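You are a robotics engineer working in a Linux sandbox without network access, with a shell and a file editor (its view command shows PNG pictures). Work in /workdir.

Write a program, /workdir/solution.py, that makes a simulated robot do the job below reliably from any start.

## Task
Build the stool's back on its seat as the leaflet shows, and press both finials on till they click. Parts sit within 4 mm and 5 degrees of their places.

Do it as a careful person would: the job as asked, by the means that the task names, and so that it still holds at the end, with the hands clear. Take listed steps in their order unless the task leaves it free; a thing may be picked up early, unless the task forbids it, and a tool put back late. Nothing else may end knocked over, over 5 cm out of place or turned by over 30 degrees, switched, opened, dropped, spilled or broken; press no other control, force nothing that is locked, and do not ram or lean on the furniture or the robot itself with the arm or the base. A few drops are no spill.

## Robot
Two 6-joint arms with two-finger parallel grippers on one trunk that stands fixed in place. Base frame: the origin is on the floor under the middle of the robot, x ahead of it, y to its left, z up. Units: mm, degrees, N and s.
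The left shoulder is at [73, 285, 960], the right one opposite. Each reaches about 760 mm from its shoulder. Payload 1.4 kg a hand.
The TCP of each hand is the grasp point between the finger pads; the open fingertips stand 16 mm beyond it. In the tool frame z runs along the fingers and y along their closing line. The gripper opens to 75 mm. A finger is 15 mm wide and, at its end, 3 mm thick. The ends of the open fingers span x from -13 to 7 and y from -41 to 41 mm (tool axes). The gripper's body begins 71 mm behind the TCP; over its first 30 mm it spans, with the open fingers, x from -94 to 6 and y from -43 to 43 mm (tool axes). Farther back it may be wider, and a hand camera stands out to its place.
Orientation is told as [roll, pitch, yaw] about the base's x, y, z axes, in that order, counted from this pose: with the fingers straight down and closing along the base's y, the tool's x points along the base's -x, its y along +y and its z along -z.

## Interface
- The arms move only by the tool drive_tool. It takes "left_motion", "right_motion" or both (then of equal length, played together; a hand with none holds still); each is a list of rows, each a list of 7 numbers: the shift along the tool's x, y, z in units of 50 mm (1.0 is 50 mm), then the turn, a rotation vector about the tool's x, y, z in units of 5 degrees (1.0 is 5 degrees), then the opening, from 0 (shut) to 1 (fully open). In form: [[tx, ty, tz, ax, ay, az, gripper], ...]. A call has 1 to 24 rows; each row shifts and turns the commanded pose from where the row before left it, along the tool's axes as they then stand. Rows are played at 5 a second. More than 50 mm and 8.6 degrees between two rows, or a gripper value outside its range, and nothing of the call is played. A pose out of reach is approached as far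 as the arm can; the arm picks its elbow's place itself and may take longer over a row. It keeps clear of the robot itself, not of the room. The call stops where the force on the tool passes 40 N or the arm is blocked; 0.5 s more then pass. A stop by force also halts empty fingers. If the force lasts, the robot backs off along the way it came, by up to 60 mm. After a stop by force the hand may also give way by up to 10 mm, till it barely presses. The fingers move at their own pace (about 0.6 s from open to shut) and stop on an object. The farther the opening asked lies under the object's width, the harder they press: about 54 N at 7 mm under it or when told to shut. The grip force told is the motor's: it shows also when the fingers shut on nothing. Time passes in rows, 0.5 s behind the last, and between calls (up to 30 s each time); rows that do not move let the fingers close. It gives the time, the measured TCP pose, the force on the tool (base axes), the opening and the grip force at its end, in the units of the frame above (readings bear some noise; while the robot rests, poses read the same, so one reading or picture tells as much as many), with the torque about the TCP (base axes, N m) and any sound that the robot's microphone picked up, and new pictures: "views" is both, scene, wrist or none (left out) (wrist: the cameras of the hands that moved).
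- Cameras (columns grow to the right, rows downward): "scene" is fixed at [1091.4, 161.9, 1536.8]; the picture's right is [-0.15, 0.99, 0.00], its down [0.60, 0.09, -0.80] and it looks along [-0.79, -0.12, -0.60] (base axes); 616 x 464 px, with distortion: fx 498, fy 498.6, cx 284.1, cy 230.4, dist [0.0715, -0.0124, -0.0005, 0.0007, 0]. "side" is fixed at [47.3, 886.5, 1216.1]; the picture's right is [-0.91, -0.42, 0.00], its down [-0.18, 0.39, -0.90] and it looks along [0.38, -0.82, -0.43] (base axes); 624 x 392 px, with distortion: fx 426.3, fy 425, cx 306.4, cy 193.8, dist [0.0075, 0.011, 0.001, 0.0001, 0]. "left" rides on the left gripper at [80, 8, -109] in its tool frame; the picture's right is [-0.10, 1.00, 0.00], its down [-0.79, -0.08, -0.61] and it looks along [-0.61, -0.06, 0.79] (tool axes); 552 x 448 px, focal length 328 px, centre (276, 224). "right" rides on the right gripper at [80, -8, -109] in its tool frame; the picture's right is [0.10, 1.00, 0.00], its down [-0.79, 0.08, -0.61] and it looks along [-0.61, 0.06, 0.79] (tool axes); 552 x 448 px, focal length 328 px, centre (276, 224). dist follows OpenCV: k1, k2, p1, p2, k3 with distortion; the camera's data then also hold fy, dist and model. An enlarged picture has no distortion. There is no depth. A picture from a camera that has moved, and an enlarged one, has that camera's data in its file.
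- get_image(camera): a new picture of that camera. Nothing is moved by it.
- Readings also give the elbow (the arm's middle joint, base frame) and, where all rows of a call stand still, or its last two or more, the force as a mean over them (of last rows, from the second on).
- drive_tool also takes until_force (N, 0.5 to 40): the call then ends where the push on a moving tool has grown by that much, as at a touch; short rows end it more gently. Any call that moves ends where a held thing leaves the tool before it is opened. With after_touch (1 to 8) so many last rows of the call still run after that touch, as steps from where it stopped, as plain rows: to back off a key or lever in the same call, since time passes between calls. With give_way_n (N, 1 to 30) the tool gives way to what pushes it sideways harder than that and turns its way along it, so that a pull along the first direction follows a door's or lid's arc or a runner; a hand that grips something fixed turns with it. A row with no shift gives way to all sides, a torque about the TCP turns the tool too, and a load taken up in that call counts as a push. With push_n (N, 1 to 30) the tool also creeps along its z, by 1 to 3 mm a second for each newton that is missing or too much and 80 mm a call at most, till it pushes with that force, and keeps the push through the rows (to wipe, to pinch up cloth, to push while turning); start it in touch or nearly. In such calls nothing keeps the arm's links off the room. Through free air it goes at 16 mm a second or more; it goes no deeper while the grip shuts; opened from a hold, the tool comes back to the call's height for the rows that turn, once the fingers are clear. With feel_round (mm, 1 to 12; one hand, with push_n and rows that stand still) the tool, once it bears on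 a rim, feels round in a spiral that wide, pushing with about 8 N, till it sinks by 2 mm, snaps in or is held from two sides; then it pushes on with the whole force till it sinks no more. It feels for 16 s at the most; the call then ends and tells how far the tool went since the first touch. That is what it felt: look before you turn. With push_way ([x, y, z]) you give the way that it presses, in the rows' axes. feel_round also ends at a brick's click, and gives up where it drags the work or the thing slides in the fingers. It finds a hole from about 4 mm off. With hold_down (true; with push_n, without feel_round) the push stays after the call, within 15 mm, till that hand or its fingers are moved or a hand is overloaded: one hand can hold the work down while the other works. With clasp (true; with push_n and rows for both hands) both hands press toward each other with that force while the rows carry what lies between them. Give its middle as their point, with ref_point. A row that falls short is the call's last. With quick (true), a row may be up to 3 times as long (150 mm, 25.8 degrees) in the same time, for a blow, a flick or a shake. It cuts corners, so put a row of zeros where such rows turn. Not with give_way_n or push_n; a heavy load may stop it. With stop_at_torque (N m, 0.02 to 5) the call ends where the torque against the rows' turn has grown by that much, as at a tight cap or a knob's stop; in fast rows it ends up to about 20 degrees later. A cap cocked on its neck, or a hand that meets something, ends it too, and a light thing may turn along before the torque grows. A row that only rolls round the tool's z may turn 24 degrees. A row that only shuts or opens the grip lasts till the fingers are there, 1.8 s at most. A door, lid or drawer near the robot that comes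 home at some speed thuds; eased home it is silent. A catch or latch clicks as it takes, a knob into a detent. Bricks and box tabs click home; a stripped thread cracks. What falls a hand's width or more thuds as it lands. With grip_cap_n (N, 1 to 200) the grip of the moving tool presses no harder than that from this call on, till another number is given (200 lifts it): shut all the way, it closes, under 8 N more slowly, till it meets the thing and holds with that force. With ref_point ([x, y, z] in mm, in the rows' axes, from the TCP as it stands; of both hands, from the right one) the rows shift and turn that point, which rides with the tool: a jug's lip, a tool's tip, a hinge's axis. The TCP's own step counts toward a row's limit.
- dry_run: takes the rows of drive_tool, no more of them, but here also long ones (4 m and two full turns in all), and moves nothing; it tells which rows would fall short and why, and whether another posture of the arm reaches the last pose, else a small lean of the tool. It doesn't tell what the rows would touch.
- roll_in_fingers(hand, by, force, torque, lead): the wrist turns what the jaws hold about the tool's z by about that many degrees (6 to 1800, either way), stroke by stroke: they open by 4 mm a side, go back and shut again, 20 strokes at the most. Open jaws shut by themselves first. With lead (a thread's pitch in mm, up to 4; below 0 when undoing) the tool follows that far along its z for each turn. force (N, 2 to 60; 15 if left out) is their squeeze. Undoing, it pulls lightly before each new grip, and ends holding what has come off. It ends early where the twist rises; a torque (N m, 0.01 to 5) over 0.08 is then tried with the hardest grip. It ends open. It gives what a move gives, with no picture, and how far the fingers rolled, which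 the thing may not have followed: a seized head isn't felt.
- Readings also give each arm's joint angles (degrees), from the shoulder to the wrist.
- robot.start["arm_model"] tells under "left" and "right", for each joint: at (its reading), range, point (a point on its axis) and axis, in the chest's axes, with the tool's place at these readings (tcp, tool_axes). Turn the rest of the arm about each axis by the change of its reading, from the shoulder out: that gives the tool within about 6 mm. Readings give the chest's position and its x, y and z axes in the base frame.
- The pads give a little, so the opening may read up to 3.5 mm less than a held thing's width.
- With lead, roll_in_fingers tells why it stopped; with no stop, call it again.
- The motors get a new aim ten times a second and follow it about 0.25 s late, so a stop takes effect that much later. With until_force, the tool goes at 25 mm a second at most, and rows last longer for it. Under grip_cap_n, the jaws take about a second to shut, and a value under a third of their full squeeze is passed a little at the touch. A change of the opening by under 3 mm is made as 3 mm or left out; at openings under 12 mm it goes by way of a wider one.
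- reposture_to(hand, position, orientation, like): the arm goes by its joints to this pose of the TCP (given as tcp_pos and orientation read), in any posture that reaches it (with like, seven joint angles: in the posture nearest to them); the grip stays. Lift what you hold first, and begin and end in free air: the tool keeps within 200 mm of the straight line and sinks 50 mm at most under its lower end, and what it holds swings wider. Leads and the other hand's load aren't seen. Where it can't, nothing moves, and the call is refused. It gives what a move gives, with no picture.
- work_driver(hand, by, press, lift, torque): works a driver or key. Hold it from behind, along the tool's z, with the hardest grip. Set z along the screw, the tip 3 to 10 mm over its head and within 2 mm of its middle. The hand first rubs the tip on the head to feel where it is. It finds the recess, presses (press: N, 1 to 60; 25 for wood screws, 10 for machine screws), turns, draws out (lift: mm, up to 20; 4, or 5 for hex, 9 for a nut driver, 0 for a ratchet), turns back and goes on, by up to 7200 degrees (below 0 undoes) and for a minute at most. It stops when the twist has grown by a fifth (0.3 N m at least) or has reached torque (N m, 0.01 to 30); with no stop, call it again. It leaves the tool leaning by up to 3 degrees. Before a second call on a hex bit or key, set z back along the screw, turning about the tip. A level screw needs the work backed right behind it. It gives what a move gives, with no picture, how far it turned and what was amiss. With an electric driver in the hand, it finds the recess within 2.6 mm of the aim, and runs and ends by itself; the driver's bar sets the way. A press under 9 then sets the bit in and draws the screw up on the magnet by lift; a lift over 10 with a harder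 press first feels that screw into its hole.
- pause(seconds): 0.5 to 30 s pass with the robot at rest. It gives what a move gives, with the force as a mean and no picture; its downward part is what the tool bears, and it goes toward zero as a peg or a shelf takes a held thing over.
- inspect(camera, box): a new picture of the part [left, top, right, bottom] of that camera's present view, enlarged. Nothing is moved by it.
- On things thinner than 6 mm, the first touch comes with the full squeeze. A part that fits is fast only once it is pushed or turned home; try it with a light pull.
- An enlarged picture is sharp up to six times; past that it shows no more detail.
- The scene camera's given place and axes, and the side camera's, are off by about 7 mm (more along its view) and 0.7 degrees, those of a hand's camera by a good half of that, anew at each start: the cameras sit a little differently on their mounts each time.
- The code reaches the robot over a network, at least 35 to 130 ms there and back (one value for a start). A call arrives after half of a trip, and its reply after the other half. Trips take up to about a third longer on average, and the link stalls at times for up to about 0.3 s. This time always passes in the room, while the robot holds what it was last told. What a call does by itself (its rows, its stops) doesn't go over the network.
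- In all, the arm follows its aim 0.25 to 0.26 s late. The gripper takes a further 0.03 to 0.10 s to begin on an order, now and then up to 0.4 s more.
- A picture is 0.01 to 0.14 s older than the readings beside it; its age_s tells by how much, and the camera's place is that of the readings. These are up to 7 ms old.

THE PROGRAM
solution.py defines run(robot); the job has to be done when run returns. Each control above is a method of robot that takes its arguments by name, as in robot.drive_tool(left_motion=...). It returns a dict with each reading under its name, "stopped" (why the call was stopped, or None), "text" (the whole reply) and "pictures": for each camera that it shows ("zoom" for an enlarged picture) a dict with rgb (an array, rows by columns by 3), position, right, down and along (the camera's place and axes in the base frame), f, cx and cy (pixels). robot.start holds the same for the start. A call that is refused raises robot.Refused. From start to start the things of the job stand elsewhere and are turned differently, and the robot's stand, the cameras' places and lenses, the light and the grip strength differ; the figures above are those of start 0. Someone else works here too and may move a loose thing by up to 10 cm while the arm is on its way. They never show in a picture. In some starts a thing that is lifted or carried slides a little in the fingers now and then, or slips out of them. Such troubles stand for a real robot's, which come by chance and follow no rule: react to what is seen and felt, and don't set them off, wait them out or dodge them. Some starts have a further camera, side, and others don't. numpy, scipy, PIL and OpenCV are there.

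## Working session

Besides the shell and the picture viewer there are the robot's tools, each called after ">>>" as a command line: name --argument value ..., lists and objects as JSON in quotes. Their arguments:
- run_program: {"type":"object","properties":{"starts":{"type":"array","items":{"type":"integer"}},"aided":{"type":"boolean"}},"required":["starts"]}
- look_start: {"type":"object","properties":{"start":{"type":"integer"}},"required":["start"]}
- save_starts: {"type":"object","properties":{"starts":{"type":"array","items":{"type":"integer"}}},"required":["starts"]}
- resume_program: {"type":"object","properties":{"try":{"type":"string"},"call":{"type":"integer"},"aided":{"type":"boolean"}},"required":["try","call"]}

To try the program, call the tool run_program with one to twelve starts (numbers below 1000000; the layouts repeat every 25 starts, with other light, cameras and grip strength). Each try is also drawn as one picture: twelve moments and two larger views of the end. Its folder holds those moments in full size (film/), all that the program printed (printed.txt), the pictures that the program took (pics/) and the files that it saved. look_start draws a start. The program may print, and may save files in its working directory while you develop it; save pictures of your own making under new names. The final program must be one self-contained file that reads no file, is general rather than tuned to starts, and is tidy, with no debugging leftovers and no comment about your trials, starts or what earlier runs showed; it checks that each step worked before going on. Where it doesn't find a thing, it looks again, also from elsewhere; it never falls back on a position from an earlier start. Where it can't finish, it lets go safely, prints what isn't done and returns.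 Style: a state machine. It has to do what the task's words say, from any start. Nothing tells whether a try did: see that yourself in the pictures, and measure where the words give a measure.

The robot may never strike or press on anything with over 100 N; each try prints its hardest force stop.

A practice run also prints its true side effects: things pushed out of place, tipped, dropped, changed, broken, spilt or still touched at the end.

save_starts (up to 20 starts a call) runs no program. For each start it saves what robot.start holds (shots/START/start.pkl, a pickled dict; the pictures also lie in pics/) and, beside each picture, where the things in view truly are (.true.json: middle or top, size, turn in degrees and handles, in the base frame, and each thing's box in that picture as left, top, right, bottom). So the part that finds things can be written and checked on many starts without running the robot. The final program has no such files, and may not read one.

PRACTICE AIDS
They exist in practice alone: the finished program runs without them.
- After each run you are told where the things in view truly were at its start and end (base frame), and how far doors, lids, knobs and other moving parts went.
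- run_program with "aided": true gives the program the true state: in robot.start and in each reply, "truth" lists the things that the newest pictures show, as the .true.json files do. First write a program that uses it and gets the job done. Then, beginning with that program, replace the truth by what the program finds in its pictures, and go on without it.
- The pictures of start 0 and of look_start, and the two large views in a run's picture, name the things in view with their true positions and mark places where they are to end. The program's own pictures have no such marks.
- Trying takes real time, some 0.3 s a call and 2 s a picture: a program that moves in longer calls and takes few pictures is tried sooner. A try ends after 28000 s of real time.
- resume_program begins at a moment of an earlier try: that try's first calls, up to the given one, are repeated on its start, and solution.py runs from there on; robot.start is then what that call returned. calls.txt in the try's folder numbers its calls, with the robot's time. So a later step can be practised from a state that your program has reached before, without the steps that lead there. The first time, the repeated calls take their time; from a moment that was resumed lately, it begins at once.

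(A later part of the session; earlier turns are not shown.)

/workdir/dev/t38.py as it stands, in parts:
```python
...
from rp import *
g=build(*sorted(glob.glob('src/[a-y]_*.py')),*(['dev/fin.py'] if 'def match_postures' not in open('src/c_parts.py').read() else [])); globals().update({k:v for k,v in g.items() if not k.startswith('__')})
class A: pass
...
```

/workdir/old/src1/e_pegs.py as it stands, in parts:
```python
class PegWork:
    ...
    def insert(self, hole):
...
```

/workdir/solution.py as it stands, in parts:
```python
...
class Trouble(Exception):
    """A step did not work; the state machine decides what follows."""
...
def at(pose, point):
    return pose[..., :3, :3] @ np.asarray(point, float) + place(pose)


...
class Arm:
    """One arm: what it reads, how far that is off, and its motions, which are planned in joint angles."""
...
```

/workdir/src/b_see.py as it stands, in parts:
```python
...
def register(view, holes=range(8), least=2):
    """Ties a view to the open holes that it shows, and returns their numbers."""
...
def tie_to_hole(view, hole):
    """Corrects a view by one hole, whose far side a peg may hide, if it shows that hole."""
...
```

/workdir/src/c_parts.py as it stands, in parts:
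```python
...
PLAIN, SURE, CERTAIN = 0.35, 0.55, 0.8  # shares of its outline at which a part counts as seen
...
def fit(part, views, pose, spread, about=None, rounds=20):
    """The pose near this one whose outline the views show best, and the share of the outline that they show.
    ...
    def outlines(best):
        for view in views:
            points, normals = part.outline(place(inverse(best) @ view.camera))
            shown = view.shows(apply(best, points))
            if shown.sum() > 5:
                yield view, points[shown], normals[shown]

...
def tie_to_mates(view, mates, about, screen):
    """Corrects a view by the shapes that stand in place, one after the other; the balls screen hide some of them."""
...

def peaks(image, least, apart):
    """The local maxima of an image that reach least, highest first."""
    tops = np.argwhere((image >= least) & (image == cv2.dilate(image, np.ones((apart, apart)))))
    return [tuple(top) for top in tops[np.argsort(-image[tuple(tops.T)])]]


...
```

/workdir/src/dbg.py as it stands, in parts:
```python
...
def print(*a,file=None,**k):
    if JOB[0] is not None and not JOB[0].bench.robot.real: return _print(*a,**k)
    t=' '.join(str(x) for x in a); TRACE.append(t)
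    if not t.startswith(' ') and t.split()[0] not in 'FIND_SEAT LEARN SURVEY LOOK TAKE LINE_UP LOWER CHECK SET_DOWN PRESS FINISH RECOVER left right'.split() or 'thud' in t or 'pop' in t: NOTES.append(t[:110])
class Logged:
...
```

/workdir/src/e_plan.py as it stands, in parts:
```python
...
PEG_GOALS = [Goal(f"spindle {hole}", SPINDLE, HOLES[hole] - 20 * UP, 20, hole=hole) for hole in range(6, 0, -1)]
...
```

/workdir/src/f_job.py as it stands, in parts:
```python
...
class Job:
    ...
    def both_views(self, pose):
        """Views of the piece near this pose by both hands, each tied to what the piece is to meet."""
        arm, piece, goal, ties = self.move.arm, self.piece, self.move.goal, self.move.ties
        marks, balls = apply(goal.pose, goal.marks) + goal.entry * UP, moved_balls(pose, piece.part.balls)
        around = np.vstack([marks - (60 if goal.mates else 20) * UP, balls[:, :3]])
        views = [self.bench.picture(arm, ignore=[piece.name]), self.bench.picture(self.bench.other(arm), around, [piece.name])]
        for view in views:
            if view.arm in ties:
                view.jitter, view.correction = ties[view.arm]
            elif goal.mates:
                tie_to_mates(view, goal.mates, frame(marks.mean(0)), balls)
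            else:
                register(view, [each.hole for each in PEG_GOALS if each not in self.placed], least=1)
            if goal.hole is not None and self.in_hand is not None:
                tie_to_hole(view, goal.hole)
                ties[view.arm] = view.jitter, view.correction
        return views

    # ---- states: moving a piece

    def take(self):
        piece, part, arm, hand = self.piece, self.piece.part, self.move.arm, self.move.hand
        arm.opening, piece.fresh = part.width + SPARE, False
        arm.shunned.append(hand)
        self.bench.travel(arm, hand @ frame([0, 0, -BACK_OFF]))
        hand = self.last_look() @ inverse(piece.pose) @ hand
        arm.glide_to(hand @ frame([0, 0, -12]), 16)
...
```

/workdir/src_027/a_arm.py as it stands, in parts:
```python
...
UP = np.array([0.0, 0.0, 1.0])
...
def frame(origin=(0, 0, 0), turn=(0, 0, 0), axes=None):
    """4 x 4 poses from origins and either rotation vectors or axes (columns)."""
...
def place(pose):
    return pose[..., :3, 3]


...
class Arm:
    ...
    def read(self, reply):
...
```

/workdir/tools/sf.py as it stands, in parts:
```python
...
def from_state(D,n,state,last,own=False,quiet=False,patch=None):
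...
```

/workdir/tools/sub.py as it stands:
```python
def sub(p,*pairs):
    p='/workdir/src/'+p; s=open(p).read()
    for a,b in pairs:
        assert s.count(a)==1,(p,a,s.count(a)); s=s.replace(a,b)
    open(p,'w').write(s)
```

View /workdir/tmp/a.png

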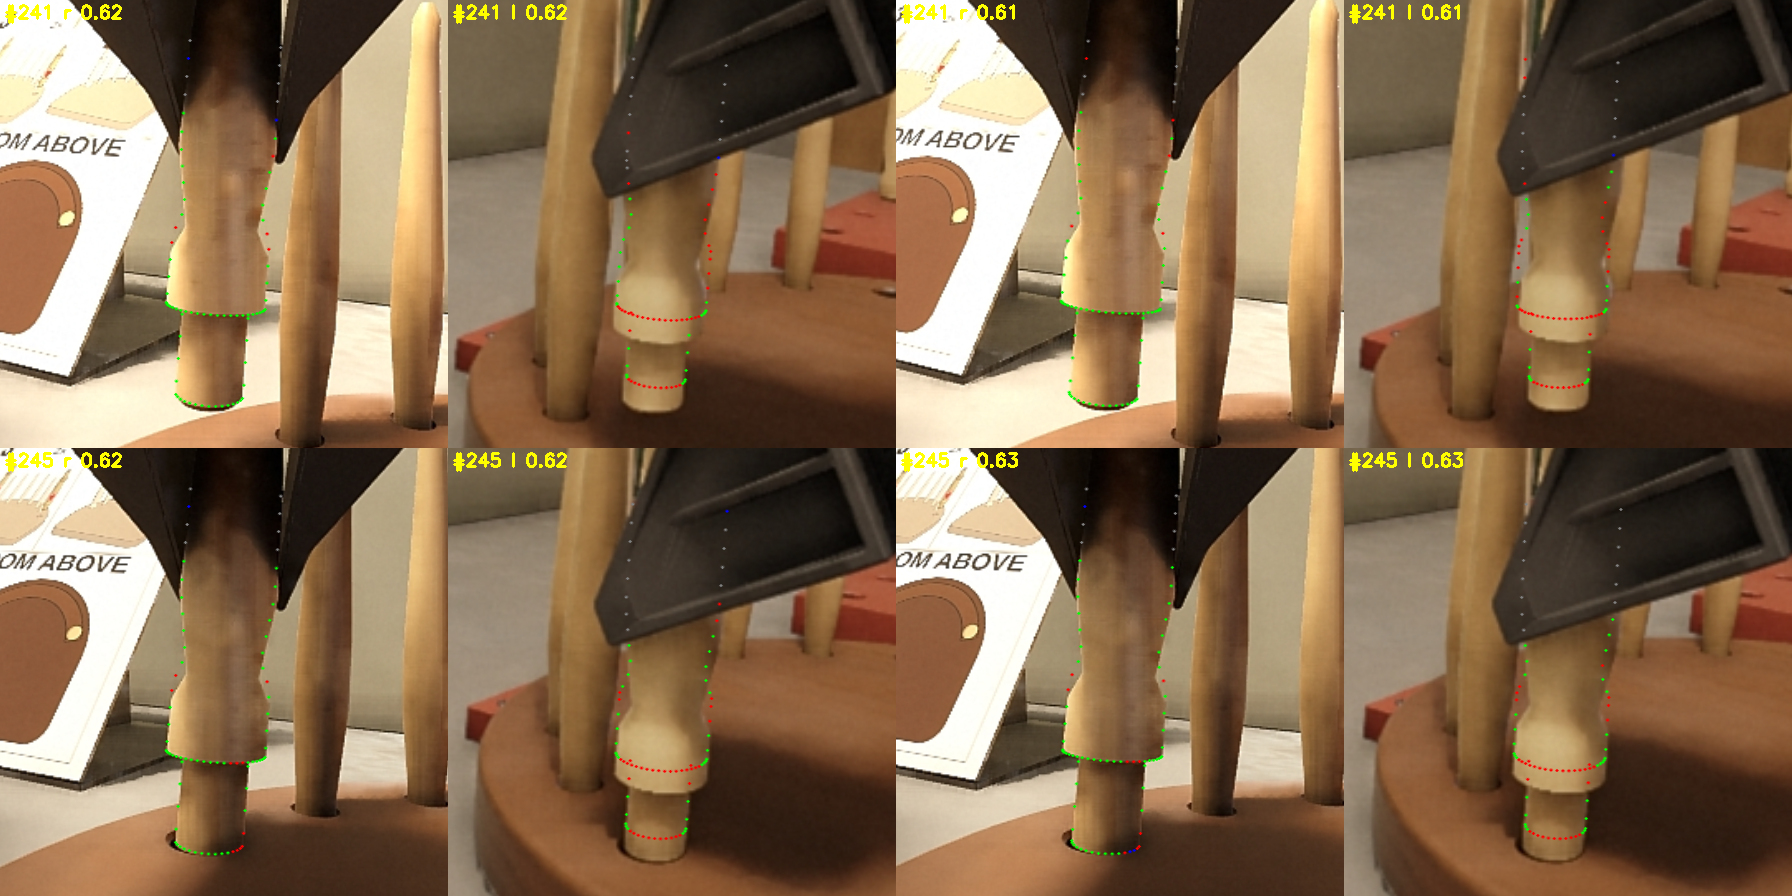

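```bash
cd /workdir; cat > tmp/ed.py <<'EOF'
from sub import sub
s=open('/workdir/src/f_job.py').read()
a=s.index('''        for view in views:
            if view.arm in ties'''); b=s.index('    # ---- states: moving')
sub('f_job.py',(s[a:b],'''        if goal.mates:
            for view in views:
                tie_to_mates(view, goal.mates, frame(marks.mean(0)), balls)
            return views
        for view in views:
            if ties:
                view.jitter, view.correction = ties[view.arm]
            else:
                register(view, [each.hole for each in PEG_GOALS if each not in self.placed], least=1)
            if self.in_hand is not None:
                tie_to_hole(view, goal.hole)
        if not ties:  # the hole may not be in the hand's own view yet
            tie_in_height(*views, piece.part.leading, pose)
        ties.update({view.arm: (view.jitter, view.correction) for view in views})
        return views

'''))
sub('c_parts.py',('''def peaks(image''','''def tie_in_height(view, better, part, pose):
    """Corrects a view so that it shows a part at the same height as a better one does."""
    (own, own_quality), (true, quality) = (fit(part, [each], pose, [2.5, 2.5, 5, 1.5, 1.5, 0]) for each in (view, better))
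    if min(own_quality, quality) > SURE:
        view.correction = frame((place(true) - place(own)) * UP) @ view.correction


def peaks(image'''))
EOF
PYTHONPATH=tools python tmp/ed.py; python tools/sf.py 027_start8 233 line_up 246 2>&1 | grep "tie\|fit"; python tools/sf.py 027_start16 243 line_up 261 2>&1 | grep "tie\|fit"
cat > dev/t56.py <<'EOF'
import sys,re; sys.path.insert(0,'/workdir/tools')
from sf import *
for D in sorted(glob.glob('/workdir/runs/027*'))[::2]:
    T=open(D+'/trace.txt').read().split('\n'); out=[]; k=0
    for i,l in enumerate(T):
        if l.startswith('LINE_UP') and ('post' in T[i+1] or 'spindle' in T[i+1]):
            k+=1
            if k not in (1,4,7,8): continue
            n=int(l.split()[1][1:]); e=int(next(x for x in T[i:] if 'approach' in x and 0 or x.startswith('LOWER')).split()[1][1:])
            f=io.StringIO()
            with contextlib.redirect_stdout(f): from_state(D.split('/')[-1],n,'line_up',e)
            t=[x for x in f.getvalue().split('\n') if ' fit ' in x]; u=[x for x in f.getvalue().split('\n') if ' tie ' in x]
            print(D[-8:],n,t[0].split()[1],*['z%.1f q%s'%(float(re.findall(r'\[(.*?)\]',x)[0].split()[2]),x[-4:]) for x in t[:3]],'| old',T[i+1][-4:],'| next tie',u[2].split('by')[1] if len(u)>2 else '',flush=True)
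EOF
timeout 450 python dev/t56.py
```

```text
   tie r px [312. -25.] by [0. 0. 0.] total [0. 0. 0.]
   tie l px [293.  60.] by [-0.2  0.5 -1. ] total [-0.2  0.5 -1. ]
   fit post #241 r [ 48.2 119.3  25.9] moved [ 3.4 -0.3  1.5] lean 1.2@24 yaw 7.6 q 0.85
   fit post #241 l [ 46.3 121.6  20.5] moved [ 0.9  0.7 -3.8] lean 0.8@-21 yaw 7.6 q 0.70
   fit post #241 rl [ 47.7 118.9  20.6] moved [ 3.9  0.8 -3.8] lean 2.2@37 yaw 7.6 q 0.79
   fit post #241 rl [ 47.4 118.9  20.7] moved [ 2.9  0.7 -3.6] lean 1.8@43 yaw 7.6 q 0.77
   tie r px [296. -28.] by [0. 0. 0.] total [0. 0. 0.]
   tie l px [285.  63.] by [-0.2  0.4 -0.9] total [-0.2  0.4 -0.9]
   fit post #251 r [ 40.8 122.2  23.2] moved [ 0.4 -0.8  0.1] lean 2.9@11 yaw 1.0 q 0.88
   fit post #251 l [ 41.7 122.7  15.5] moved [-2.4 -0.9 -7.5] lean 0.8@16 yaw 1.0 q 0.88
   fit post #251 rl [ 41.2 122.2  15.4] moved [-0.3 -0.7 -7.6] lean 2.3@15 yaw 1.0 q 0.90
   fit post #251 rl [ 41.2 122.2  15.4] moved [-0.4 -0.8 -7.7] lean 2.2@13 yaw 1.0 q 0.90
   tie r px [287.  17.] by [1.2 0.  2.9] total [ 1.2  0.  -4.9]
   tie l px [285.  69.] by [0.2 0.1 0. ] total [ 0.   0.5 -0.9]
   fit post #256 rl [ 47.5 124.7   7.9] moved [0.8 2.1 2.2] lean 1.4@10 yaw 0.2 q 0.88
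   tie r px [294.  12.] by [0.2 0.1 0.4] total [ 1.4  0.1 -4.4]
   tie l px [284.  70.] by [-0.4 -0.1  0.1] total [-0.4  0.3 -0.8]
   fit post #261 rl [ 47.1 122.1   6.9] moved [0.6 0.2 0.4] lean 2.6@16 yaw -0.1 q 0.88
start125 73 spindle z18.6 q0.89 z18.1 q0.87 z19.4 q0.93 | old 0.93 | next tie  [0.7 1.4 0.1] total [ 0.7  1.5 -0.4]
start125 150 spindle z24.5 q0.88 z25.6 q0.82 z27.5 q0.88 | old 0.90 | next tie  [-0.8  0.3 -0.5] total [-0.5  0.   0.5]
start125 228 post z24.0 q0.82 z23.4 q0.81 z22.3 q0.82 | old 0.84 | next tie  [1.  0.6 0.6] total [1.  0.6 0. ]
start125 257 post z25.8 q0.74 z22.5 q0.91 z21.7 q0.77 | old 0.84 | next tie  [0.9 0.6 3. ] total [ 0.9  0.6 -0.3]
start127 74 spindle z20.9 q0.89 z19.8 q0.87 z22.2 q0.91 | old 0.91 | next tie  [1.4 2.9 0.7] total [ 1.4  2.5 -0.2]
start127 164 spindle z30.5 q0.89 z32.3 q0.82 z33.6 q0.89 | old 0.89 | next tie  [ 0.2 -1.3 -1.9] total [ 0.2 -1.3 -0.1]
start127 235 post z19.5 q0.90 z19.0 q0.84 z18.9 q0.90 | old 0.90 | next tie  [ 0.6 -0.4  1.9] total [ 0.6 -0.4  1.4]
start127 262 post z22.9 q0.81 z21.7 q0.92 z21.5 q0.90 | old 0.84 | next tie  [ 2.1 -1.1  1.5] total [ 2.1 -1.1  0.3]
start129 73 spindle z31.7 q0.88 z25.9 q0.83 z25.4 q0.89 | old 0.84 | next tie  [ 2.8 -1.6  1.2] total [ 2.8 -1.6 -4.6]
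start129 150 spindle z25.9 q0.80 z24.6 q0.83 z24.2 q0.83 | old 0.85 | next tie 
start129 227 post z22.9 q0.75 z21.6 q0.81 z21.6 q0.81 | old 0.79 | next tie  [1.  0.9 1.4] total [1.  0.9 0.1]
start129 257 post z23.3 q0.87 z22.0 q0.89 z21.0 q0.88 | old 0.89 | next tie  [ 1.2 -0.2  2.1] total [ 1.2 -0.2  0.8]
_start14 95 spindle z20.1 q0.87 z20.4 q0.71 z23.0 q0.82 | old 0.75 | next tie 
_start14 177 spindle z26.3 q0.89 z26.7 q0.84 z27.2 q0.91 | old 0.91 | next tie  [ 0.6 -0.3  0.2] total [ 0.6 -0.3  0.6]
_start14 254 post z23.6 q0.79 z21.4 q0.81 z21.6 q0.78 | old 0.84 | next tie  [0. 0. 0.] total [ 0.   0.  -2.2]
_start14 278 post z20.0 q0.78 z19.1 q0.80 z18.5 q0.80 | old 0.83 | next tie  [0.6 1.  2.8] total [0.6 1.  1.9]
_start16 73 spindle z29.9 q0.87 z25.7 q0.77 z26.7 q0.87 | old 0.81 | next tie  [-1.5  0.6 -1.1] total [-1.5  0.6 -5.3]
_start16 163 spindle z24.6 q0.86 z23.6 q0.81 z23.6 q0.87 | old 0.85 | next tie  [ 2.9 -1.7  0.4] total [ 2.8 -1.3 -0.1]
_start16 243 post z23.2 q0.88 z15.5 q0.88 z15.4 q0.90 | old 0.69 | next tie  [1.2 0.  2.9] total [ 1.2  0.  -4.9]
_start16 284 post z22.6 q0.87 z22.2 q0.91 z22.0 q0.87 | old 0.91 | next tie  [0.  1.3 1.4] total [0.  1.3 1.1]
7_start8 73 spindle z24.2 q0.86 z23.4 q0.80 z24.0 q0.85 | old 0.73 | next tie 
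7_start8 152 spindle z29.1 q0.83 z26.7 q0.79 z25.4 q0.87 | old 0.84 | next tie  [1.  0.7 2.4] total [ 1.3  0.3 -0.4]
7_start8 233 post z25.9 q0.85 z20.5 q0.70 z20.6 q0.79 | old 0.62 | next tie 
7_start8 257 post z15.0 q0.77 z13.0 q0.90 z12.9 q0.83 | old 0.85 | next tie  [ 1.  -0.4  2. ] total [1.2 0.8 1.5]
```

```bash
cd /workdir; cat > dev/inject.py <<'EOF'

DROPS={}
_drive=Arm.drive
def drive(s,way,**o):
    job=JOB[0]
    if not DROPS:
        rng=np.random.default_rng(zlib.crc32(np.ascontiguousarray(s.robot.start['pictures']['left']['rgb'][:40]).tobytes()))
        for name in (f'spindle {rng.integers(1,7)}',['left post','right post','rail'][rng.integers(3)]): DROPS[name]=int(rng.integers(4,30))
        print('DROPS',DROPS)
    name=job.move.goal.name if job.move else None
    if len(s.load) and s is job.move.arm and DROPS.get(name,0)>0:
        k=DROPS[name]; DROPS[name]-=len(way)-1
        if DROPS[name]<=0:
            _drive(s,way[:k+1],**o); s.opening=s.width+12; _drive(s,np.tile(s.aim,(5,1))); s.opening=0; _drive(s,np.tile(s.aim,(5,1)))
            raise Trouble('INJECTED %s at %s #%d'%(name,at(job.held_pose,job.piece.part.middle).round(),s.robot.n))
    return _drive(s,way,**o)
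Arm.drive=drive
EOF
sed -i "s/'FIND_SEAT LEARN SURVEY LOOK/'SEARCH FIND_SEAT LEARN SURVEY LOOK/" src/dbg.py; sh tools/b.sh dev/inject.py; python -c "import ast;ast.parse(open('solution.py').read())"; OMP_NUM_THREADS=1 timeout 300 python tools/kin.py 3 | tail -2
```

```text
3 (1, 1) placed 11 rS5 rS7 rS6 rS6 rS5 rS5 rP8 rP6 lR8 rF26* lF6 rF25* rF6 t 488 cpu 56 
```

>>> run_program --starts '[131,132,133,134,135,136,137,138,139,140,141,142]' --aided true

```text
start 131: the program ran to its end; ended at 354 s after 185 calls; force stops 0; side effects: none; picture: runs/028_start131/film.png
truly, at the start (base frame, mm): back post middle [525.0, -340.0, 842.0], turned -90.0 degrees; spindle middle [455.0, -200.0, 827.0], turned -90.0 degrees; spindle middle [385.0, -270.0, 827.0], turned -90.0 degrees; spindle middle [455.0, -270.0, 827.0], turned -90.0 degrees; spindle middle [455.0, -340.0, 827.0], turned -90.0 degrees; spindle middle [525.0, -270.0, 827.0], turned -90.0 degrees; spindle middle [385.0, -200.0, 827.0], turned -90.0 degrees; back post middle [525.0, -200.0, 842.0], turned -90.0 degrees; back rail middle [493.0, 378.0, 756.0], turned 119.0 degrees; ball finial middle [509.0, -430.0, 754.0], turned 25.0 degrees; ball finial middle [338.0, -332.0, 754.0], turned -116.0 degrees; stool seat middle [407.0, 50.0, 754.0], turned -90.0 degrees
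truly, at the end (base frame, mm): back post middle [525.0, -340.0, 842.0], turned -90.0 degrees; spindle middle [455.0, -200.0, 827.0], turned -90.0 degrees; spindle middle [385.0, -270.0, 827.0], turned -90.0 degrees; spindle middle [455.0, -270.0, 827.0], turned -90.0 degrees; spindle middle [436.0, -239.0, 846.0], turned -79.0 degrees; spindle middle [525.0, -270.0, 827.0], turned -90.0 degrees; spindle middle [385.0, -200.0, 827.0], turned -90.0 degrees; back post middle [525.0, -200.0, 842.0], turned -90.0 degrees; back rail middle [493.0, 378.0, 756.0], turned 119.0 degrees; ball finial middle [510.0, -432.0, 754.0], turned -20.0 degrees; ball finial middle [338.0, -332.0, 754.0], turned -116.0 degrees; stool seat middle [407.0, 50.0, 754.0], turned -90.0 degrees
DROPS {'spindle 6': 22, 'rail': 11} |   SOUND 74 heard thud | INJECTED spindle 6 at [  37. -294.  274.] #75 | no way was found to move a spindle | no way was found to move a spindle | no way was found to move a spindle | no way was found to move a spindle | no way was found to move a spindle | no way was found to move a spindle | no way was found to move a spindle | no way was found to move a spindle | the spindle is not where it was | no way was found to move a spindle | no way was found to move a spindle | GIVE_UP #181 t=343  | not done: spindle 6, spindle 5, spindle 4, spindle 3, spindle 2, spindle 1, left post, right post, rail, left  | END #185 t=354 placed 0

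start 132: the program ran to its end; ended at 1128 s after 498 calls; force stops 0; side effects: none; picture: runs/028_start132/film.png
truly, at the start (base frame, mm): back post middle [525.0, -290.0, 842.0], turned -90.0 degrees; spindle middle [455.0, -150.0, 827.0], turned -90.0 degrees; spindle middle [385.0, -220.0, 827.0], turned -90.0 degrees; spindle middle [455.0, -220.0, 827.0], turned -90.0 degrees; spindle middle [455.0, -290.0, 827.0], turned -90.0 degrees; spindle middle [525.0, -220.0, 827.0], turned -90.0 degrees; spindle middle [385.0, -150.0, 827.0], turned -90.0 degrees; back post middle [525.0, -150.0, 842.0], turned -90.0 degrees; back rail middle [392.0, 428.0, 756.0], turned 172.0 degrees; ball finial middle [470.0, -417.0, 754.0], turned -144.0 degrees; ball finial middle [620.0, -3.0, 754.0], turned 55.0 degrees; stool seat middle [408.0, 100.0, 754.0], turned -90.0 degrees
truly, at the end (base frame, mm): back post middle [450.0, -22.0, 845.0], turned -71.0 degrees; spindle middle [516.0, 36.0, 830.0], turned -75.0 degrees; spindle middle [531.0, 123.0, 830.0], turned -57.0 degrees; spindle middle [531.0, 78.0, 830.0], turned -42.0 degrees; spindle middle [516.0, 165.0, 830.0], turned -43.0 degrees; spindle middle [488.0, 1.0, 830.0], turned -59.0 degrees; spindle middle [488.0, 199.0, 830.0], turned -50.0 degrees; back post middle [450.0, 223.0, 845.0], turned -97.0 degrees; back rail middle [489.0, 100.0, 914.0], turned -90.0 degrees; ball finial middle [450.0, 223.0, 949.0], turned -58.0 degrees; ball finial middle [450.0, -22.0, 949.0], turned -72.0 degrees; stool seat middle [408.0, 101.0, 754.0], turned -90.0 degrees
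DROPS {'spindle 4': 6, 'right post': 23} | INJECTED spindle 4 at [ -14. -323.   84.] #132 | the spindle 4 does not go in | INJECTED right post at [  35. -126.  126.] #299 | END #498 t=1128 placed 11

start 133: the program ran to its end; ended at 284 s after 139 calls; force stops 0; side effects: none; picture: runs/028_start133/film.png
truly, at the start (base frame, mm): back post middle [625.0, -440.0, 842.0], turned -90.0 degrees; spindle middle [555.0, -300.0, 827.0], turned -90.0 degrees; spindle middle [485.0, -370.0, 827.0], turned -90.0 degrees; spindle middle [555.0, -370.0, 827.0], turned -90.0 degrees; spindle middle [555.0, -440.0, 827.0], turned -90.0 degrees; spindle middle [625.0, -370.0, 827.0], turned -90.0 degrees; spindle middle [485.0, -300.0, 827.0], turned -90.0 degrees; back post middle [625.0, -300.0, 842.0], turned -90.0 degrees; back rail middle [487.0, 306.0, 756.0], turned 130.0 degrees; ball finial middle [436.0, -314.0, 754.0], turned 160.0 degrees; ball finial middle [336.0, -304.0, 754.0], turned 57.0 degrees; stool seat middle [508.0, -50.0, 754.0], turned -90.0 degrees
truly, at the end (base frame, mm): back post middle [625.0, -440.0, 842.0], turned -90.0 degrees; spindle middle [555.0, -300.0, 827.0], turned -90.0 degrees; spindle middle [820.0, 30.0, 748.0], turned -178.0 degrees; spindle middle [555.0, -370.0, 827.0], turned -90.0 degrees; spindle middle [555.0, -440.0, 827.0], turned -90.0 degrees; spindle middle [625.0, -370.0, 827.0], turned -90.0 degrees; spindle middle [587.0, 49.0, 830.0], turned -58.0 degrees; back post middle [625.0, -300.0, 842.0], turned -90.0 degrees; back rail middle [487.0, 306.0, 756.0], turned 130.0 degrees; ball finial middle [436.0, -314.0, 754.0], turned 160.0 degrees; ball finial middle [336.0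, -304.0, 754.0], turned 57.0 degrees
DROPS {'spindle 5': 12, 'right post': 22} | INJECTED spindle 5 at [ -20. -321.  104.] #104 | the spindle has turned in the fingers | the spindle cannot be put there as it is held | the spindle cannot be put there as it is held | the spindle cannot be put there as it is held | the spindle cannot be put there as it is held | the spindle cannot be put there as it is held | the spindle cannot be put there as it is held | the spindle cannot be put there as it is held | the spindle cannot be put there as it is held | the spindle cannot be put there as it is held | the spindle cannot be put there as it is held | GIVE_UP #132 t=265  | not done: spindle 5, spindle 4, spindle 3, spindle 2, spindle 1, left post, right post, rail, left finial, rig | END #139 t=284 placed 1

start 134: the program ran to its end; ended at 742 s after 334 calls; force stops 0; side effects: none; picture: runs/028_start134/film.png
truly, at the start (base frame, mm): back post middle [525.0, -290.0, 842.0], turned -90.0 degrees; spindle middle [455.0, -150.0, 827.0], turned -90.0 degrees; spindle middle [385.0, -220.0, 827.0], turned -90.0 degrees; spindle middle [455.0, -220.0, 827.0], turned -90.0 degrees; spindle middle [455.0, -290.0, 827.0], turned -90.0 degrees; spindle middle [525.0, -220.0, 827.0], turned -90.0 degrees; spindle middle [385.0, -150.0, 827.0], turned -90.0 degrees; back post middle [525.0, -150.0, 842.0], turned -90.0 degrees; back rail middle [388.0, 466.0, 756.0], turned -97.0 degrees; ball finial middle [603.0, -206.0, 754.0], turned 69.0 degrees; ball finial middle [603.0, -381.0, 754.0], turned 15.0 degrees; stool seat middle [408.0, 100.0, 754.0], turned -90.0 degrees
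truly, at the end (base frame, mm): back post middle [525.0, -290.0, 842.0], turned -90.0 degrees; spindle middle [530.0, 122.0, 830.0], turned -23.0 degrees; spindle middle [530.0, 78.0, 830.0], turned -23.0 degrees; spindle middle [787.0, 42.0, 748.0], turned -162.0 degrees; spindle middle [515.0, 164.0, 830.0], turned -12.0 degrees; spindle middle [525.0, -220.0, 827.0], turned -90.0 degrees; spindle middle [487.0, 199.0, 830.0], turned -52.0 degrees; back post middle [525.0, -150.0, 842.0], turned -90.0 degrees; back rail middle [388.0, 466.0, 756.0], turned -97.0 degrees; ball finial middle [603.0, -206.0, 754.0], turned 69.0 degrees; ball finial middle [603.0, -381.0, 754.0], turned 15.0 degrees; stool seat middle [408.0, 100.0, 754.0], turned -90.0 degrees; leaflet middle [699.0, 505.0, 873.0], turned -103.0 degrees
DROPS {'spindle 2': 24, 'right post': 27} | INJECTED spindle 2 at [109. -74. 116.] #195 | the spindle is not where it was | no way was found to move a spindle | no way was found to move a spindle | the spindle is not where it was | no way was found to move a spindle | no way was found to move a spindle | the spindle is not where it was | no way was found to move a spindle | no way was found to move a spindle | the spindle is not where it was | no way was found to move a spindle | GIVE_UP #330 t=726  | not done: spindle 2, spindle 1, left post, right post, rail, left finial, right finial | END #334 t=742 placed 4

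start 135: the program ran to its end; ended at 765 s after 371 calls; force stops 0; side effects: none; picture: runs/028_start135/film.png
truly, at the start (base frame, mm): back post middle [575.0, -340.0, 842.0], turned -90.0 degrees; spindle middle [505.0, -200.0, 827.0], turned -90.0 degrees; spindle middle [435.0, -270.0, 827.0], turned -90.0 degrees; spindle middle [505.0, -270.0, 827.0], turned -90.0 degrees; spindle middle [505.0, -340.0, 827.0], turned -90.0 degrees; spindle middle [575.0, -270.0, 827.0], turned -90.0 degrees; spindle middle [435.0, -200.0, 827.0], turned -90.0 degrees; back post middle [575.0, -200.0, 842.0], turned -90.0 degrees; back rail middle [505.0, 365.0, 756.0], turned 166.0 degrees; ball finial middle [663.0, -455.0, 754.0], turned 136.0 degrees; ball finial middle [336.0, -181.0, 754.0], turned 66.0 degrees; stool seat middle [457.0, 50.0, 754.0], turned -90.0 degrees
truly, at the end (base frame, mm): back post middle [659.0, -107.0, 753.0], turned -95.0 degrees; spindle middle [565.0, -14.0, 830.0], turned -64.0 degrees; spindle middle [580.0, 72.0, 830.0], turned -24.0 degrees; spindle middle [580.0, 28.0, 830.0], turned -45.0 degrees; spindle middle [565.0, 114.0, 830.0], turned -36.0 degrees; spindle middle [537.0, -49.0, 830.0], turned -68.0 degrees; spindle middle [537.0, 149.0, 830.0], turned -65.0 degrees; back post middle [575.0, -200.0, 842.0], turned -90.0 degrees; back rail middle [505.0, 365.0, 756.0], turned 166.0 degrees; ball finial middle [661.0, -457.0, 754.0], turned -179.0 degrees; ball finial middle [336.0, -181.0, 754.0], turned 66.0 degrees; stool seat middle [457.0, 50.0, 754.0], turned -90.0 degrees
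DROPS {'spindle 2': 28, 'left post': 25} | INJECTED spindle 2 at [117. -66. 105.] #189 | the spindle 2 does not go in |   SOUND 286 heard thud, thud | INJECTED left post at [ 121. -154.  319.] #287 | no way was found to move a post | no way was found to move a post | no way was found to move a post | no way was found to move a post | no way was found to move a post | no way was found to move a post | no way was found to move a post | no way was found to move a post | no way was found to move a post | no way was found to move a post | no way was found to move a post | GIVE_UP #369 t=756  | not done: left post, right post, rail, left finial, right finial | END #371 t=765 placed 6

start 136: the program ran to its end; ended at 354 s after 167 calls; force stops 0; side effects: none; picture: runs/028_start136/film.png
truly, at the start (base frame, mm): back post middle [575.0, -290.0, 842.0], turned -90.0 degrees; spindle middle [505.0, -150.0, 827.0], turned -90.0 degrees; spindle middle [435.0, -220.0, 827.0], turned -90.0 degrees; spindle middle [505.0, -220.0, 827.0], turned -90.0 degrees; spindle middle [505.0, -290.0, 827.0], turned -90.0 degrees; spindle middle [575.0, -220.0, 827.0], turned -90.0 degrees; spindle middle [435.0, -150.0, 827.0], turned -90.0 degrees; back post middle [575.0, -150.0, 842.0], turned -90.0 degrees; back rail middle [506.0, 460.0, 756.0], turned 62.0 degrees; ball finial middle [344.0, -97.0, 754.0], turned 144.0 degrees; ball finial middle [707.0, -106.0, 754.0], turned -47.0 degrees; stool seat middle [458.0, 100.0, 754.0], turned -90.0 degrees
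truly, at the end (base frame, mm): back post middle [575.0, -290.0, 842.0], turned -90.0 degrees; spindle middle [505.0, -150.0, 827.0], turned -90.0 degrees; spindle middle [781.0, -93.0, 748.0], turned 96.0 degrees; spindle middle [505.0, -220.0, 827.0], turned -90.0 degrees; spindle middle [565.0, 164.0, 830.0], turned -36.0 degrees; spindle middle [575.0, -220.0, 827.0], turned -90.0 degrees; spindle middle [537.0, 199.0, 830.0], turned -52.0 degrees; back post middle [575.0, -150.0, 842.0], turned -90.0 degrees; back rail middle [506.0, 460.0, 756.0], turned 62.0 degrees; ball finial middle [344.0, -97.0, 754.0], turned 144.0 degrees; ball finial middle [693.0, -126.0, 754.0], turned -119.0 degrees; stool seat middle [458.0, 100.0, 754.0], turned -90.0 degrees
DROPS {'spindle 4': 13, 'rail': 13} | INJECTED spindle 4 at [ -19. -322.  105.] #131 | the spindle has turned in the fingers | the spindle cannot be put there as it is held | the spindle cannot be put there as it is held | the spindle cannot be put there as it is held | the spindle cannot be put there as it is held | the spindle cannot be put there as it is held | the spindle cannot be put there as it is held | the spindle cannot be put there as it is held | the spindle cannot be put there as it is held | the spindle cannot be put there as it is held | the spindle cannot be put there as it is held | GIVE_UP #160 t=334  | not done: spindle 4, spindle 3, spindle 2, spindle 1, left post, right post, rail, left finial, right finial | END #167 t=354 placed 2

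start 137: the program ran to its end; ended at 407 s after 201 calls; force stops 0; side effects: none; picture: runs/028_start137/film.png
truly, at the start (base frame, mm): back post middle [575.0, -440.0, 842.0], turned -90.0 degrees; spindle middle [505.0, -300.0, 827.0], turned -90.0 degrees; spindle middle [435.0, -370.0, 827.0], turned -90.0 degrees; spindle middle [505.0, -370.0, 827.0], turned -90.0 degrees; spindle middle [505.0, -440.0, 827.0], turned -90.0 degrees; spindle middle [575.0, -370.0, 827.0], turned -90.0 degrees; spindle middle [435.0, -300.0, 827.0], turned -90.0 degrees; back post middle [575.0, -300.0, 842.0], turned -90.0 degrees; back rail middle [452.0, 319.0, 756.0], turned -49.0 degrees; ball finial middle [302.0, -522.0, 754.0], turned -147.0 degrees; ball finial middle [684.0, -465.0, 754.0], turned 178.0 degrees; stool seat middle [458.0, -50.0, 754.0], turned -90.0 degrees
truly, at the end (base frame, mm): back post middle [575.0, -440.0, 842.0], turned -90.0 degrees; spindle middle [505.0, -300.0, 827.0], turned -90.0 degrees; spindle middle [796.0, -5.0, 748.0], turned 82.0 degrees; spindle middle [505.0, -370.0, 827.0], turned -90.0 degrees; spindle middle [505.0, -440.0, 827.0], turned -90.0 degrees; spindle middle [575.0, -370.0, 827.0], turned -90.0 degrees; spindle middle [435.0, -300.0, 827.0], turned -90.0 degrees; back post middle [575.0, -300.0, 842.0], turned -90.0 degrees; back rail middle [452.0, 319.0, 756.0], turned -49.0 degrees; ball finial middle [302.0, -522.0, 754.0], turned -147.0 degrees; ball finial middle [684.0, -465.0, 754.0], turned 178.0 degrees; stool seat middle [458.0, -50.0, 754.0], turned -90.0 degrees
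DROPS {'spindle 6': 24, 'rail': 16} |   SOUND 81 heard thud | INJECTED spindle 6 at [  80. -222.  291.] #82 | no way was found to move a spindle | no way was found to move a spindle | no way was found to move a spindle | the spindle is not where it was | no way was found to move a spindle | no way was found to move a spindle | no way was found to move a spindle | no way was found to move a spindle | no way was found to move a spindle | no way was found to move a spindle | the spindle is not where it was | GIVE_UP #197 t=393  | not done: spindle 6, spindle 5, spindle 4, spindle 3, spindle 2, spindle 1, left post, right post, rail, left  | END #201 t=407 placed 0

start 138: the program ran to its end; ended at 741 s after 357 calls; force stops 0; side effects: none; picture: runs/028_start138/film.png
truly, at the start (base frame, mm): back post middle [575.0, -290.0, 842.0], turned -90.0 degrees; spindle middle [505.0, -150.0, 827.0], turned -90.0 degrees; spindle middle [435.0, -220.0, 827.0], turned -90.0 degrees; spindle middle [505.0, -220.0, 827.0], turned -90.0 degrees; spindle middle [505.0, -290.0, 827.0], turned -90.0 degrees; spindle middle [575.0, -220.0, 827.0], turned -90.0 degrees; spindle middle [435.0, -150.0, 827.0], turned -90.0 degrees; back post middle [575.0, -150.0, 842.0], turned -90.0 degrees; back rail middle [449.0, 456.0, 756.0], turned 118.0 degrees; ball finial middle [336.0, -244.0, 754.0], turned -146.0 degrees; ball finial middle [290.0, -130.0, 754.0], turned -95.0 degrees; stool seat middle [458.0, 100.0, 754.0], turned -90.0 degrees
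truly, at the end (base frame, mm): back post middle [575.0, -290.0, 842.0], turned -90.0 degrees; spindle middle [505.0, -150.0, 827.0], turned -90.0 degrees; spindle middle [435.0, -220.0, 827.0], turned -90.0 degrees; spindle middle [505.0, -220.0, 827.0], turned -90.0 degrees; spindle middle [539.0, -164.0, 846.0], turned -73.0 degrees; spindle middle [575.0, -220.0, 827.0], turned -90.0 degrees; spindle middle [537.0, 199.0, 830.0], turned -67.0 degrees; back post middle [575.0, -150.0, 842.0], turned -90.0 degrees; back rail middle [449.0, 456.0, 756.0], turned 118.0 degrees; ball finial middle [336.0, -244.0, 754.0], turned -146.0 degrees; ball finial middle [290.0, -130.0, 754.0], turned -95.0 degrees; stool seat middle [457.0, 100.0, 754.0], turned -90.0 degrees
DROPS {'spindle 5': 25, 'right post': 8} |   SOUND 100 heard thud | INJECTED spindle 5 at [  91. -266.  307.] #101 | no way was found to move a spindle | no way was found to move a spindle | no way was found to move a spindle | the spindle is not seen in front of the hand | the spindle is not seen in front of the hand | the spindle is not seen in front of the hand | the spindle is not seen in front of the hand | the spindle is not seen in front of the hand | the spindle is not seen in front of the hand | no way was found to move a spindle | no way was found to move a spindle | GIVE_UP #355 t=734  | not done: spindle 5, spindle 4, spindle 3, spindle 2, spindle 1, left post, right post, rail, left finial, rig | END #357 t=741 placed 1

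start 139: the program ran to its end; ended at 566 s after 247 calls; force stops 0; side effects: none; picture: runs/028_start139/film.png
truly, at the start (base frame, mm): back post middle [575.0, -340.0, 842.0], turned -90.0 degrees; spindle middle [505.0, -200.0, 827.0], turned -90.0 degrees; spindle middle [435.0, -270.0, 827.0], turned -90.0 degrees; spindle middle [505.0, -270.0, 827.0], turned -90.0 degrees; spindle middle [505.0, -340.0, 827.0], turned -90.0 degrees; spindle middle [575.0, -270.0, 827.0], turned -90.0 degrees; spindle middle [435.0, -200.0, 827.0], turned -90.0 degrees; back post middle [575.0, -200.0, 842.0], turned -90.0 degrees; back rail middle [476.0, 375.0, 756.0], turned -143.0 degrees; ball finial middle [651.0, -44.0, 754.0], turned -7.0 degrees; ball finial middle [368.0, -159.0, 754.0], turned -56.0 degrees; stool seat middle [458.0, 50.0, 754.0], turned -90.0 degrees
truly, at the end (base frame, mm): back post middle [582.0, -349.0, 842.0], turned -90.0 degrees; spindle middle [507.0, -191.0, 827.0], turned -89.0 degrees; spindle middle [581.0, 72.0, 830.0], turned -11.0 degrees; spindle middle [469.0, -163.0, 773.0], turned -166.0 degrees; spindle middle [566.0, 115.0, 830.0], turned -38.0 degrees; spindle middle [438.0, 134.0, 776.0], turned -50.0 degrees; spindle middle [538.0, 149.0, 830.0], turned -56.0 degrees; back post middle [575.0, -200.0, 842.0], turned -90.0 degrees; back rail middle [476.0, 375.0, 756.0], turned -143.0 degrees; ball finial middle [343.0, -56.0, 786.0], turned 131.0 degrees; ball finial middle [368.0, -159.0, 754.0], turned -56.0 degrees; stool seat middle [458.0, 50.0, 754.0], turned -90.0 degrees
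DROPS {'spindle 3': 19, 'rail': 8} |   SOUND 181 heard thud | INJECTED spindle 3 at [  47. -298.  293.] #182 | the left arm has not arrived | the left arm cannot reach along the way | the left arm cannot reach along the way | the left arm cannot reach along the way | the left arm cannot reach along the way | the left arm cannot reach along the way | the left arm cannot reach along the way | the left arm cannot reach along the way | the left arm cannot reach along the way | the left arm cannot reach along the way | the left arm cannot reach along the way | GIVE_UP #245 t=561  | not done: spindle 3, spindle 2, spindle 1, left post, right post, rail, left finial, right finial | END #247 t=566 placed 3

start 140: the program ran to its end; ended at 2588 s after 1041 calls; force stops 0; side effects: none; picture: runs/028_start140/film.png
truly, at the start (base frame, mm): back post middle [525.0, -440.0, 842.0], turned -90.0 degrees; spindle middle [455.0, -300.0, 827.0], turned -90.0 degrees; spindle middle [385.0, -370.0, 827.0], turned -90.0 degrees; spindle middle [455.0, -370.0, 827.0], turned -90.0 degrees; spindle middle [455.0, -440.0, 827.0], turned -90.0 degrees; spindle middle [525.0, -370.0, 827.0], turned -90.0 degrees; spindle middle [385.0, -300.0, 827.0], turned -90.0 degrees; back post middle [525.0, -300.0, 842.0], turned -90.0 degrees; back rail middle [418.0, 314.0, 756.0], turned -55.0 degrees; ball finial middle [623.0, -438.0, 754.0], turned -21.0 degrees; ball finial middle [299.0, -424.0, 754.0], turned 114.0 degrees; stool seat middle [408.0, -50.0, 754.0], turned -90.0 degrees
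truly, at the end (base frame, mm): back post middle [525.0, -440.0, 842.0], turned -90.0 degrees; spindle middle [530.0, -72.0, 830.0], turned -40.0 degrees; spindle middle [851.0, -11.0, 748.0], turned -160.0 degrees; spindle middle [487.0, 49.0, 830.0], turned -53.0 degrees; spindle middle [515.0, 14.0, 830.0], turned 22.0 degrees; spindle middle [515.0, -114.0, 830.0], turned -44.0 degrees; spindle middle [530.0, -28.0, 830.0], turned 9.0 degrees; back post middle [525.0, -300.0, 842.0], turned -90.0 degrees; back rail middle [418.0, 314.0, 756.0], turned -55.0 degrees; ball finial middle [623.0, -438.0, 754.0], turned -21.0 degrees; ball finial middle [299.0, -424.0, 754.0], turned 114.0 degrees; stool seat middle [407.0, -50.0, 754.0], turned -90.0 degrees
DROPS {'spindle 6': 27, 'rail': 18} |   SOUND 75 heard thud | INJECTED spindle 6 at [ 96. -41. 309.] #76 | the spindle is not where it was | the spindle 6 does not sit right | the spindle 3 does not sit right | the spindle is not where it was | the spindle is not where it was | no way was found to move a spindle | the spindle is not where it was | the spindle is not where it was | the spindle is not where it was | no way was found to move a spindle | the spindle is not where it was | the spindle is not where it was | the left arm has not arrived | the spindle is not where it was | the spindle is not where it was | GIVE_UP #1037 t=2573  | not done: spindle 1, left post, right post, rail, left finial, right finial | END #1041 t=2588 placed 5

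start 141: the program ran to its end; ended at 1886 s after 920 calls; force stops 0; side effects: none; picture: runs/028_start141/film.png
truly, at the start (base frame, mm): back post middle [525.0, -390.0, 842.0], turned -90.0 degrees; spindle middle [455.0, -250.0, 827.0], turned -90.0 degrees; spindle middle [385.0, -320.0, 827.0], turned -90.0 degrees; spindle middle [455.0, -320.0, 827.0], turned -90.0 degrees; spindle middle [455.0, -390.0, 827.0], turned -90.0 degrees; spindle middle [525.0, -320.0, 827.0], turned -90.0 degrees; spindle middle [385.0, -250.0, 827.0], turned -90.0 degrees; back post middle [525.0, -250.0, 842.0], turned -90.0 degrees; back rail middle [374.0, 322.0, 756.0], turned -143.0 degrees; ball finial middle [299.0, -260.0, 754.0], turned -123.0 degrees; ball finial middle [662.0, -382.0, 754.0], turned -111.0 degrees; stool seat middle [408.0, 0.0, 754.0], turned -90.0 degrees
truly, at the end (base frame, mm): back post middle [525.0, -390.0, 842.0], turned -90.0 degrees; spindle middle [530.0, 22.0, 830.0], turned -16.0 degrees; spindle middle [530.0, -22.0, 830.0], turned 0.0 degrees; spindle middle [515.0, -64.0, 830.0], turned -43.0 degrees; spindle middle [487.0, 99.0, 830.0], turned -51.0 degrees; spindle middle [710.0, -181.0, 748.0], turned -11.0 degrees; spindle middle [515.0, 64.0, 830.0], turned 22.0 degrees; back post middle [525.0, -250.0, 842.0], turned -90.0 degrees; back rail middle [374.0, 322.0, 756.0], turned -143.0 degrees; ball finial middle [301.0, -262.0, 754.0], turned -79.0 degrees; ball finial middle [662.0, -382.0, 754.0], turned -111.0 degrees; leaflet middle [684.0, 405.0, 873.0], turned -91.0 degrees
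DROPS {'spindle 1': 25, 'right post': 16} | the spindle 4 does not sit right | INJECTED spindle 1 at [  82. -102.  106.] #223 | the spindle is not where it was | no way was found to move a spindle | the spindle is not where it was | the spindle is not where it was | no way was found to move a spindle | the spindle is not where it was | the spindle is not where it was | no way was found to move a spindle | the spindle is not where it was | the spindle is not where it was | no way was found to move a spindle | GIVE_UP #916 t=1874  | not done: spindle 1, left post, right post, rail, left finial, right finial | END #920 t=1886 placed 5

start 142: the program ran to its end; ended at 1372 s after 622 calls; force stops 0; side effects: none; picture: runs/028_start142/film.png
truly, at the start (base frame, mm): back post middle [525.0, -240.0, 842.0], turned -90.0 degrees; spindle middle [455.0, -100.0, 827.0], turned -90.0 degrees; spindle middle [385.0, -170.0, 827.0], turned -90.0 degrees; spindle middle [455.0, -170.0, 827.0], turned -90.0 degrees; spindle middle [455.0, -240.0, 827.0], turned -90.0 degrees; spindle middle [525.0, -170.0, 827.0], turned -90.0 degrees; spindle middle [385.0, -100.0, 827.0], turned -90.0 degrees; back post middle [525.0, -100.0, 842.0], turned -90.0 degrees; back rail middle [427.0, 506.0, 756.0], turned -138.0 degrees; ball finial middle [269.0, -166.0, 754.0], turned 6.0 degrees; ball finial middle [313.0, -287.0, 754.0], turned -172.0 degrees; stool seat middle [408.0, 150.0, 754.0], turned -90.0 degrees
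truly, at the end (base frame, mm): back post middle [450.0, 27.0, 845.0], turned -63.0 degrees; spindle middle [516.0, 86.0, 830.0], turned -73.0 degrees; spindle middle [531.0, 172.0, 830.0], turned -11.0 degrees; spindle middle [531.0, 127.0, 830.0], turned -55.0 degrees; spindle middle [516.0, 214.0, 830.0], turned -58.0 degrees; spindle middle [488.0, 51.0, 830.0], turned -56.0 degrees; spindle middle [488.0, 249.0, 830.0], turned -43.0 degrees; back post middle [450.0, 272.0, 845.0], turned -101.0 degrees; back rail middle [489.0, 150.0, 914.0], turned -90.0 degrees; ball finial middle [450.0, 272.0, 949.0], turned -24.0 degrees; ball finial middle [450.0, 28.0, 949.0], turned -89.0 degrees; stool seat middle [408.0, 150.0, 754.0], turned -90.0 degrees; leaflet middle [703.0, 428.0, 873.0], turned -86.0 degrees
DROPS {'spindle 1': 29, 'rail': 22} | INJECTED spindle 1 at [ 89. -99. 109.] #236 | the spindle 1 does not go in | INJECTED rail at [ -5. 341.  24.] #348 | the rail does not go in | the rail has turned in the fingers | the rail cannot be put there as it is held | the rail does not sit right | END #622 t=1372 placed 11
```

```bash
cd /workdir; for d in runs/0[0-2]*; do case $d in runs/028*) continue;; esac; f=$d/trace.txt; [ -f $f ] || f=$d/printed.txt; if grep -q "left the tool\|slipped out\|thud" $f 2>/dev/null; then echo "== $d"; grep -n "^TAKE\|left the tool\|slipped out\|thud" $f | grep -B1 "left the tool\|slipped out\|thud" | grep -v "was stopped" | cut -c1-130 | head -6; fi; done; ls runs | cut -d_ -f1 | uniq -c | tr '\n' ' '
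```

```text
== runs/020_start0
261:TAKE #515 t=1103 right finial no. 12 at [ -89.5 -277.4  -12.2] cost 30 tilt -24 head -266 -> (array([-112., -105.,   22.]), 0)
265:STOPPED 528 stopped in row 6 (right hand): the held thing left the tool; the commanded pose is now the measured one
269:  SOUND 532 heard thud, thud
== runs/020_start5
214:TAKE #451 t=944 right finial no. 10 at [-109.2  -97.3   22.5] cost 5 tilt 20 head 52 -> right finial
247:STOPPED 487 stopped in row 14 (right hand): the held thing left the tool; the commanded pose is now the measured one
248:  SOUND 487 heard thud
== runs/022_start4
165:TAKE #348 t=738 right finial no. 10 at [-115.2 -106.7   14.6] cost 27 tilt -19 head -29 -> (array([-112.,  -35.,   22.]), 0)
170:  SOUND 358 heard thud
== runs/024_start108
275:TAKE #548 t=1244 right finial no. 10 at [-109.6 -110.1   19.4] cost 6 tilt 25 head 22 -> right finial
292:  SOUND 575 heard thud
== runs/024_start112
126:TAKE #300 t=631 left rail no. 9 at [  2.2 377.5 -12.9] cost 8 tilt 39 head -19 -> rail
130:STOPPED 311 stopped in row 16 (left hand): the held thing left the tool; the commanded pose is now the measured one
131:  SOUND 311 heard thud
== runs/024_start114
185:TAKE #372 t=841 left finial no. 11 at [ -86.5 -208.1  -12.8] cost 36 tilt 41 head -71 -> (array([-112.,   35.,   22.]), 0)
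189:STOPPED 382 stopped in row 16 (left hand): the held thing left the tool; the commanded pose is now the measured one
== runs/026_start22
204:TAKE #425 t=1032 right finial no. 10 at [-116.4 -199.7  -13. ] cost 48 tilt -9 head -84 -> (array([-70.,  35.,  15.]), 79)
208:STOPPED 441 stopped in row 7 (right hand): the held thing left the tool; the commanded pose is now the measured one
== runs/027_start21
151:TAKE #302 t=640 right finial no. 10 at [ -64.6 -292.2  -13. ] cost 49 tilt 4 head 0 -> (array([-70., -35.,  15.]), 79)
155:STOPPED 313 stopped in row 12 (right hand): the held thing left the tool; the commanded pose is now the measured one
      1 002       1 004       1 005       2 006       1 007       1 008       1 009       4 010       2 011       1 012       1 013       4 014       2 015       1 016       1 017       1 018       1 019       6 020       1 021      10 022       1 023      12 024       2 025      12 026      12 027      12 028 
```

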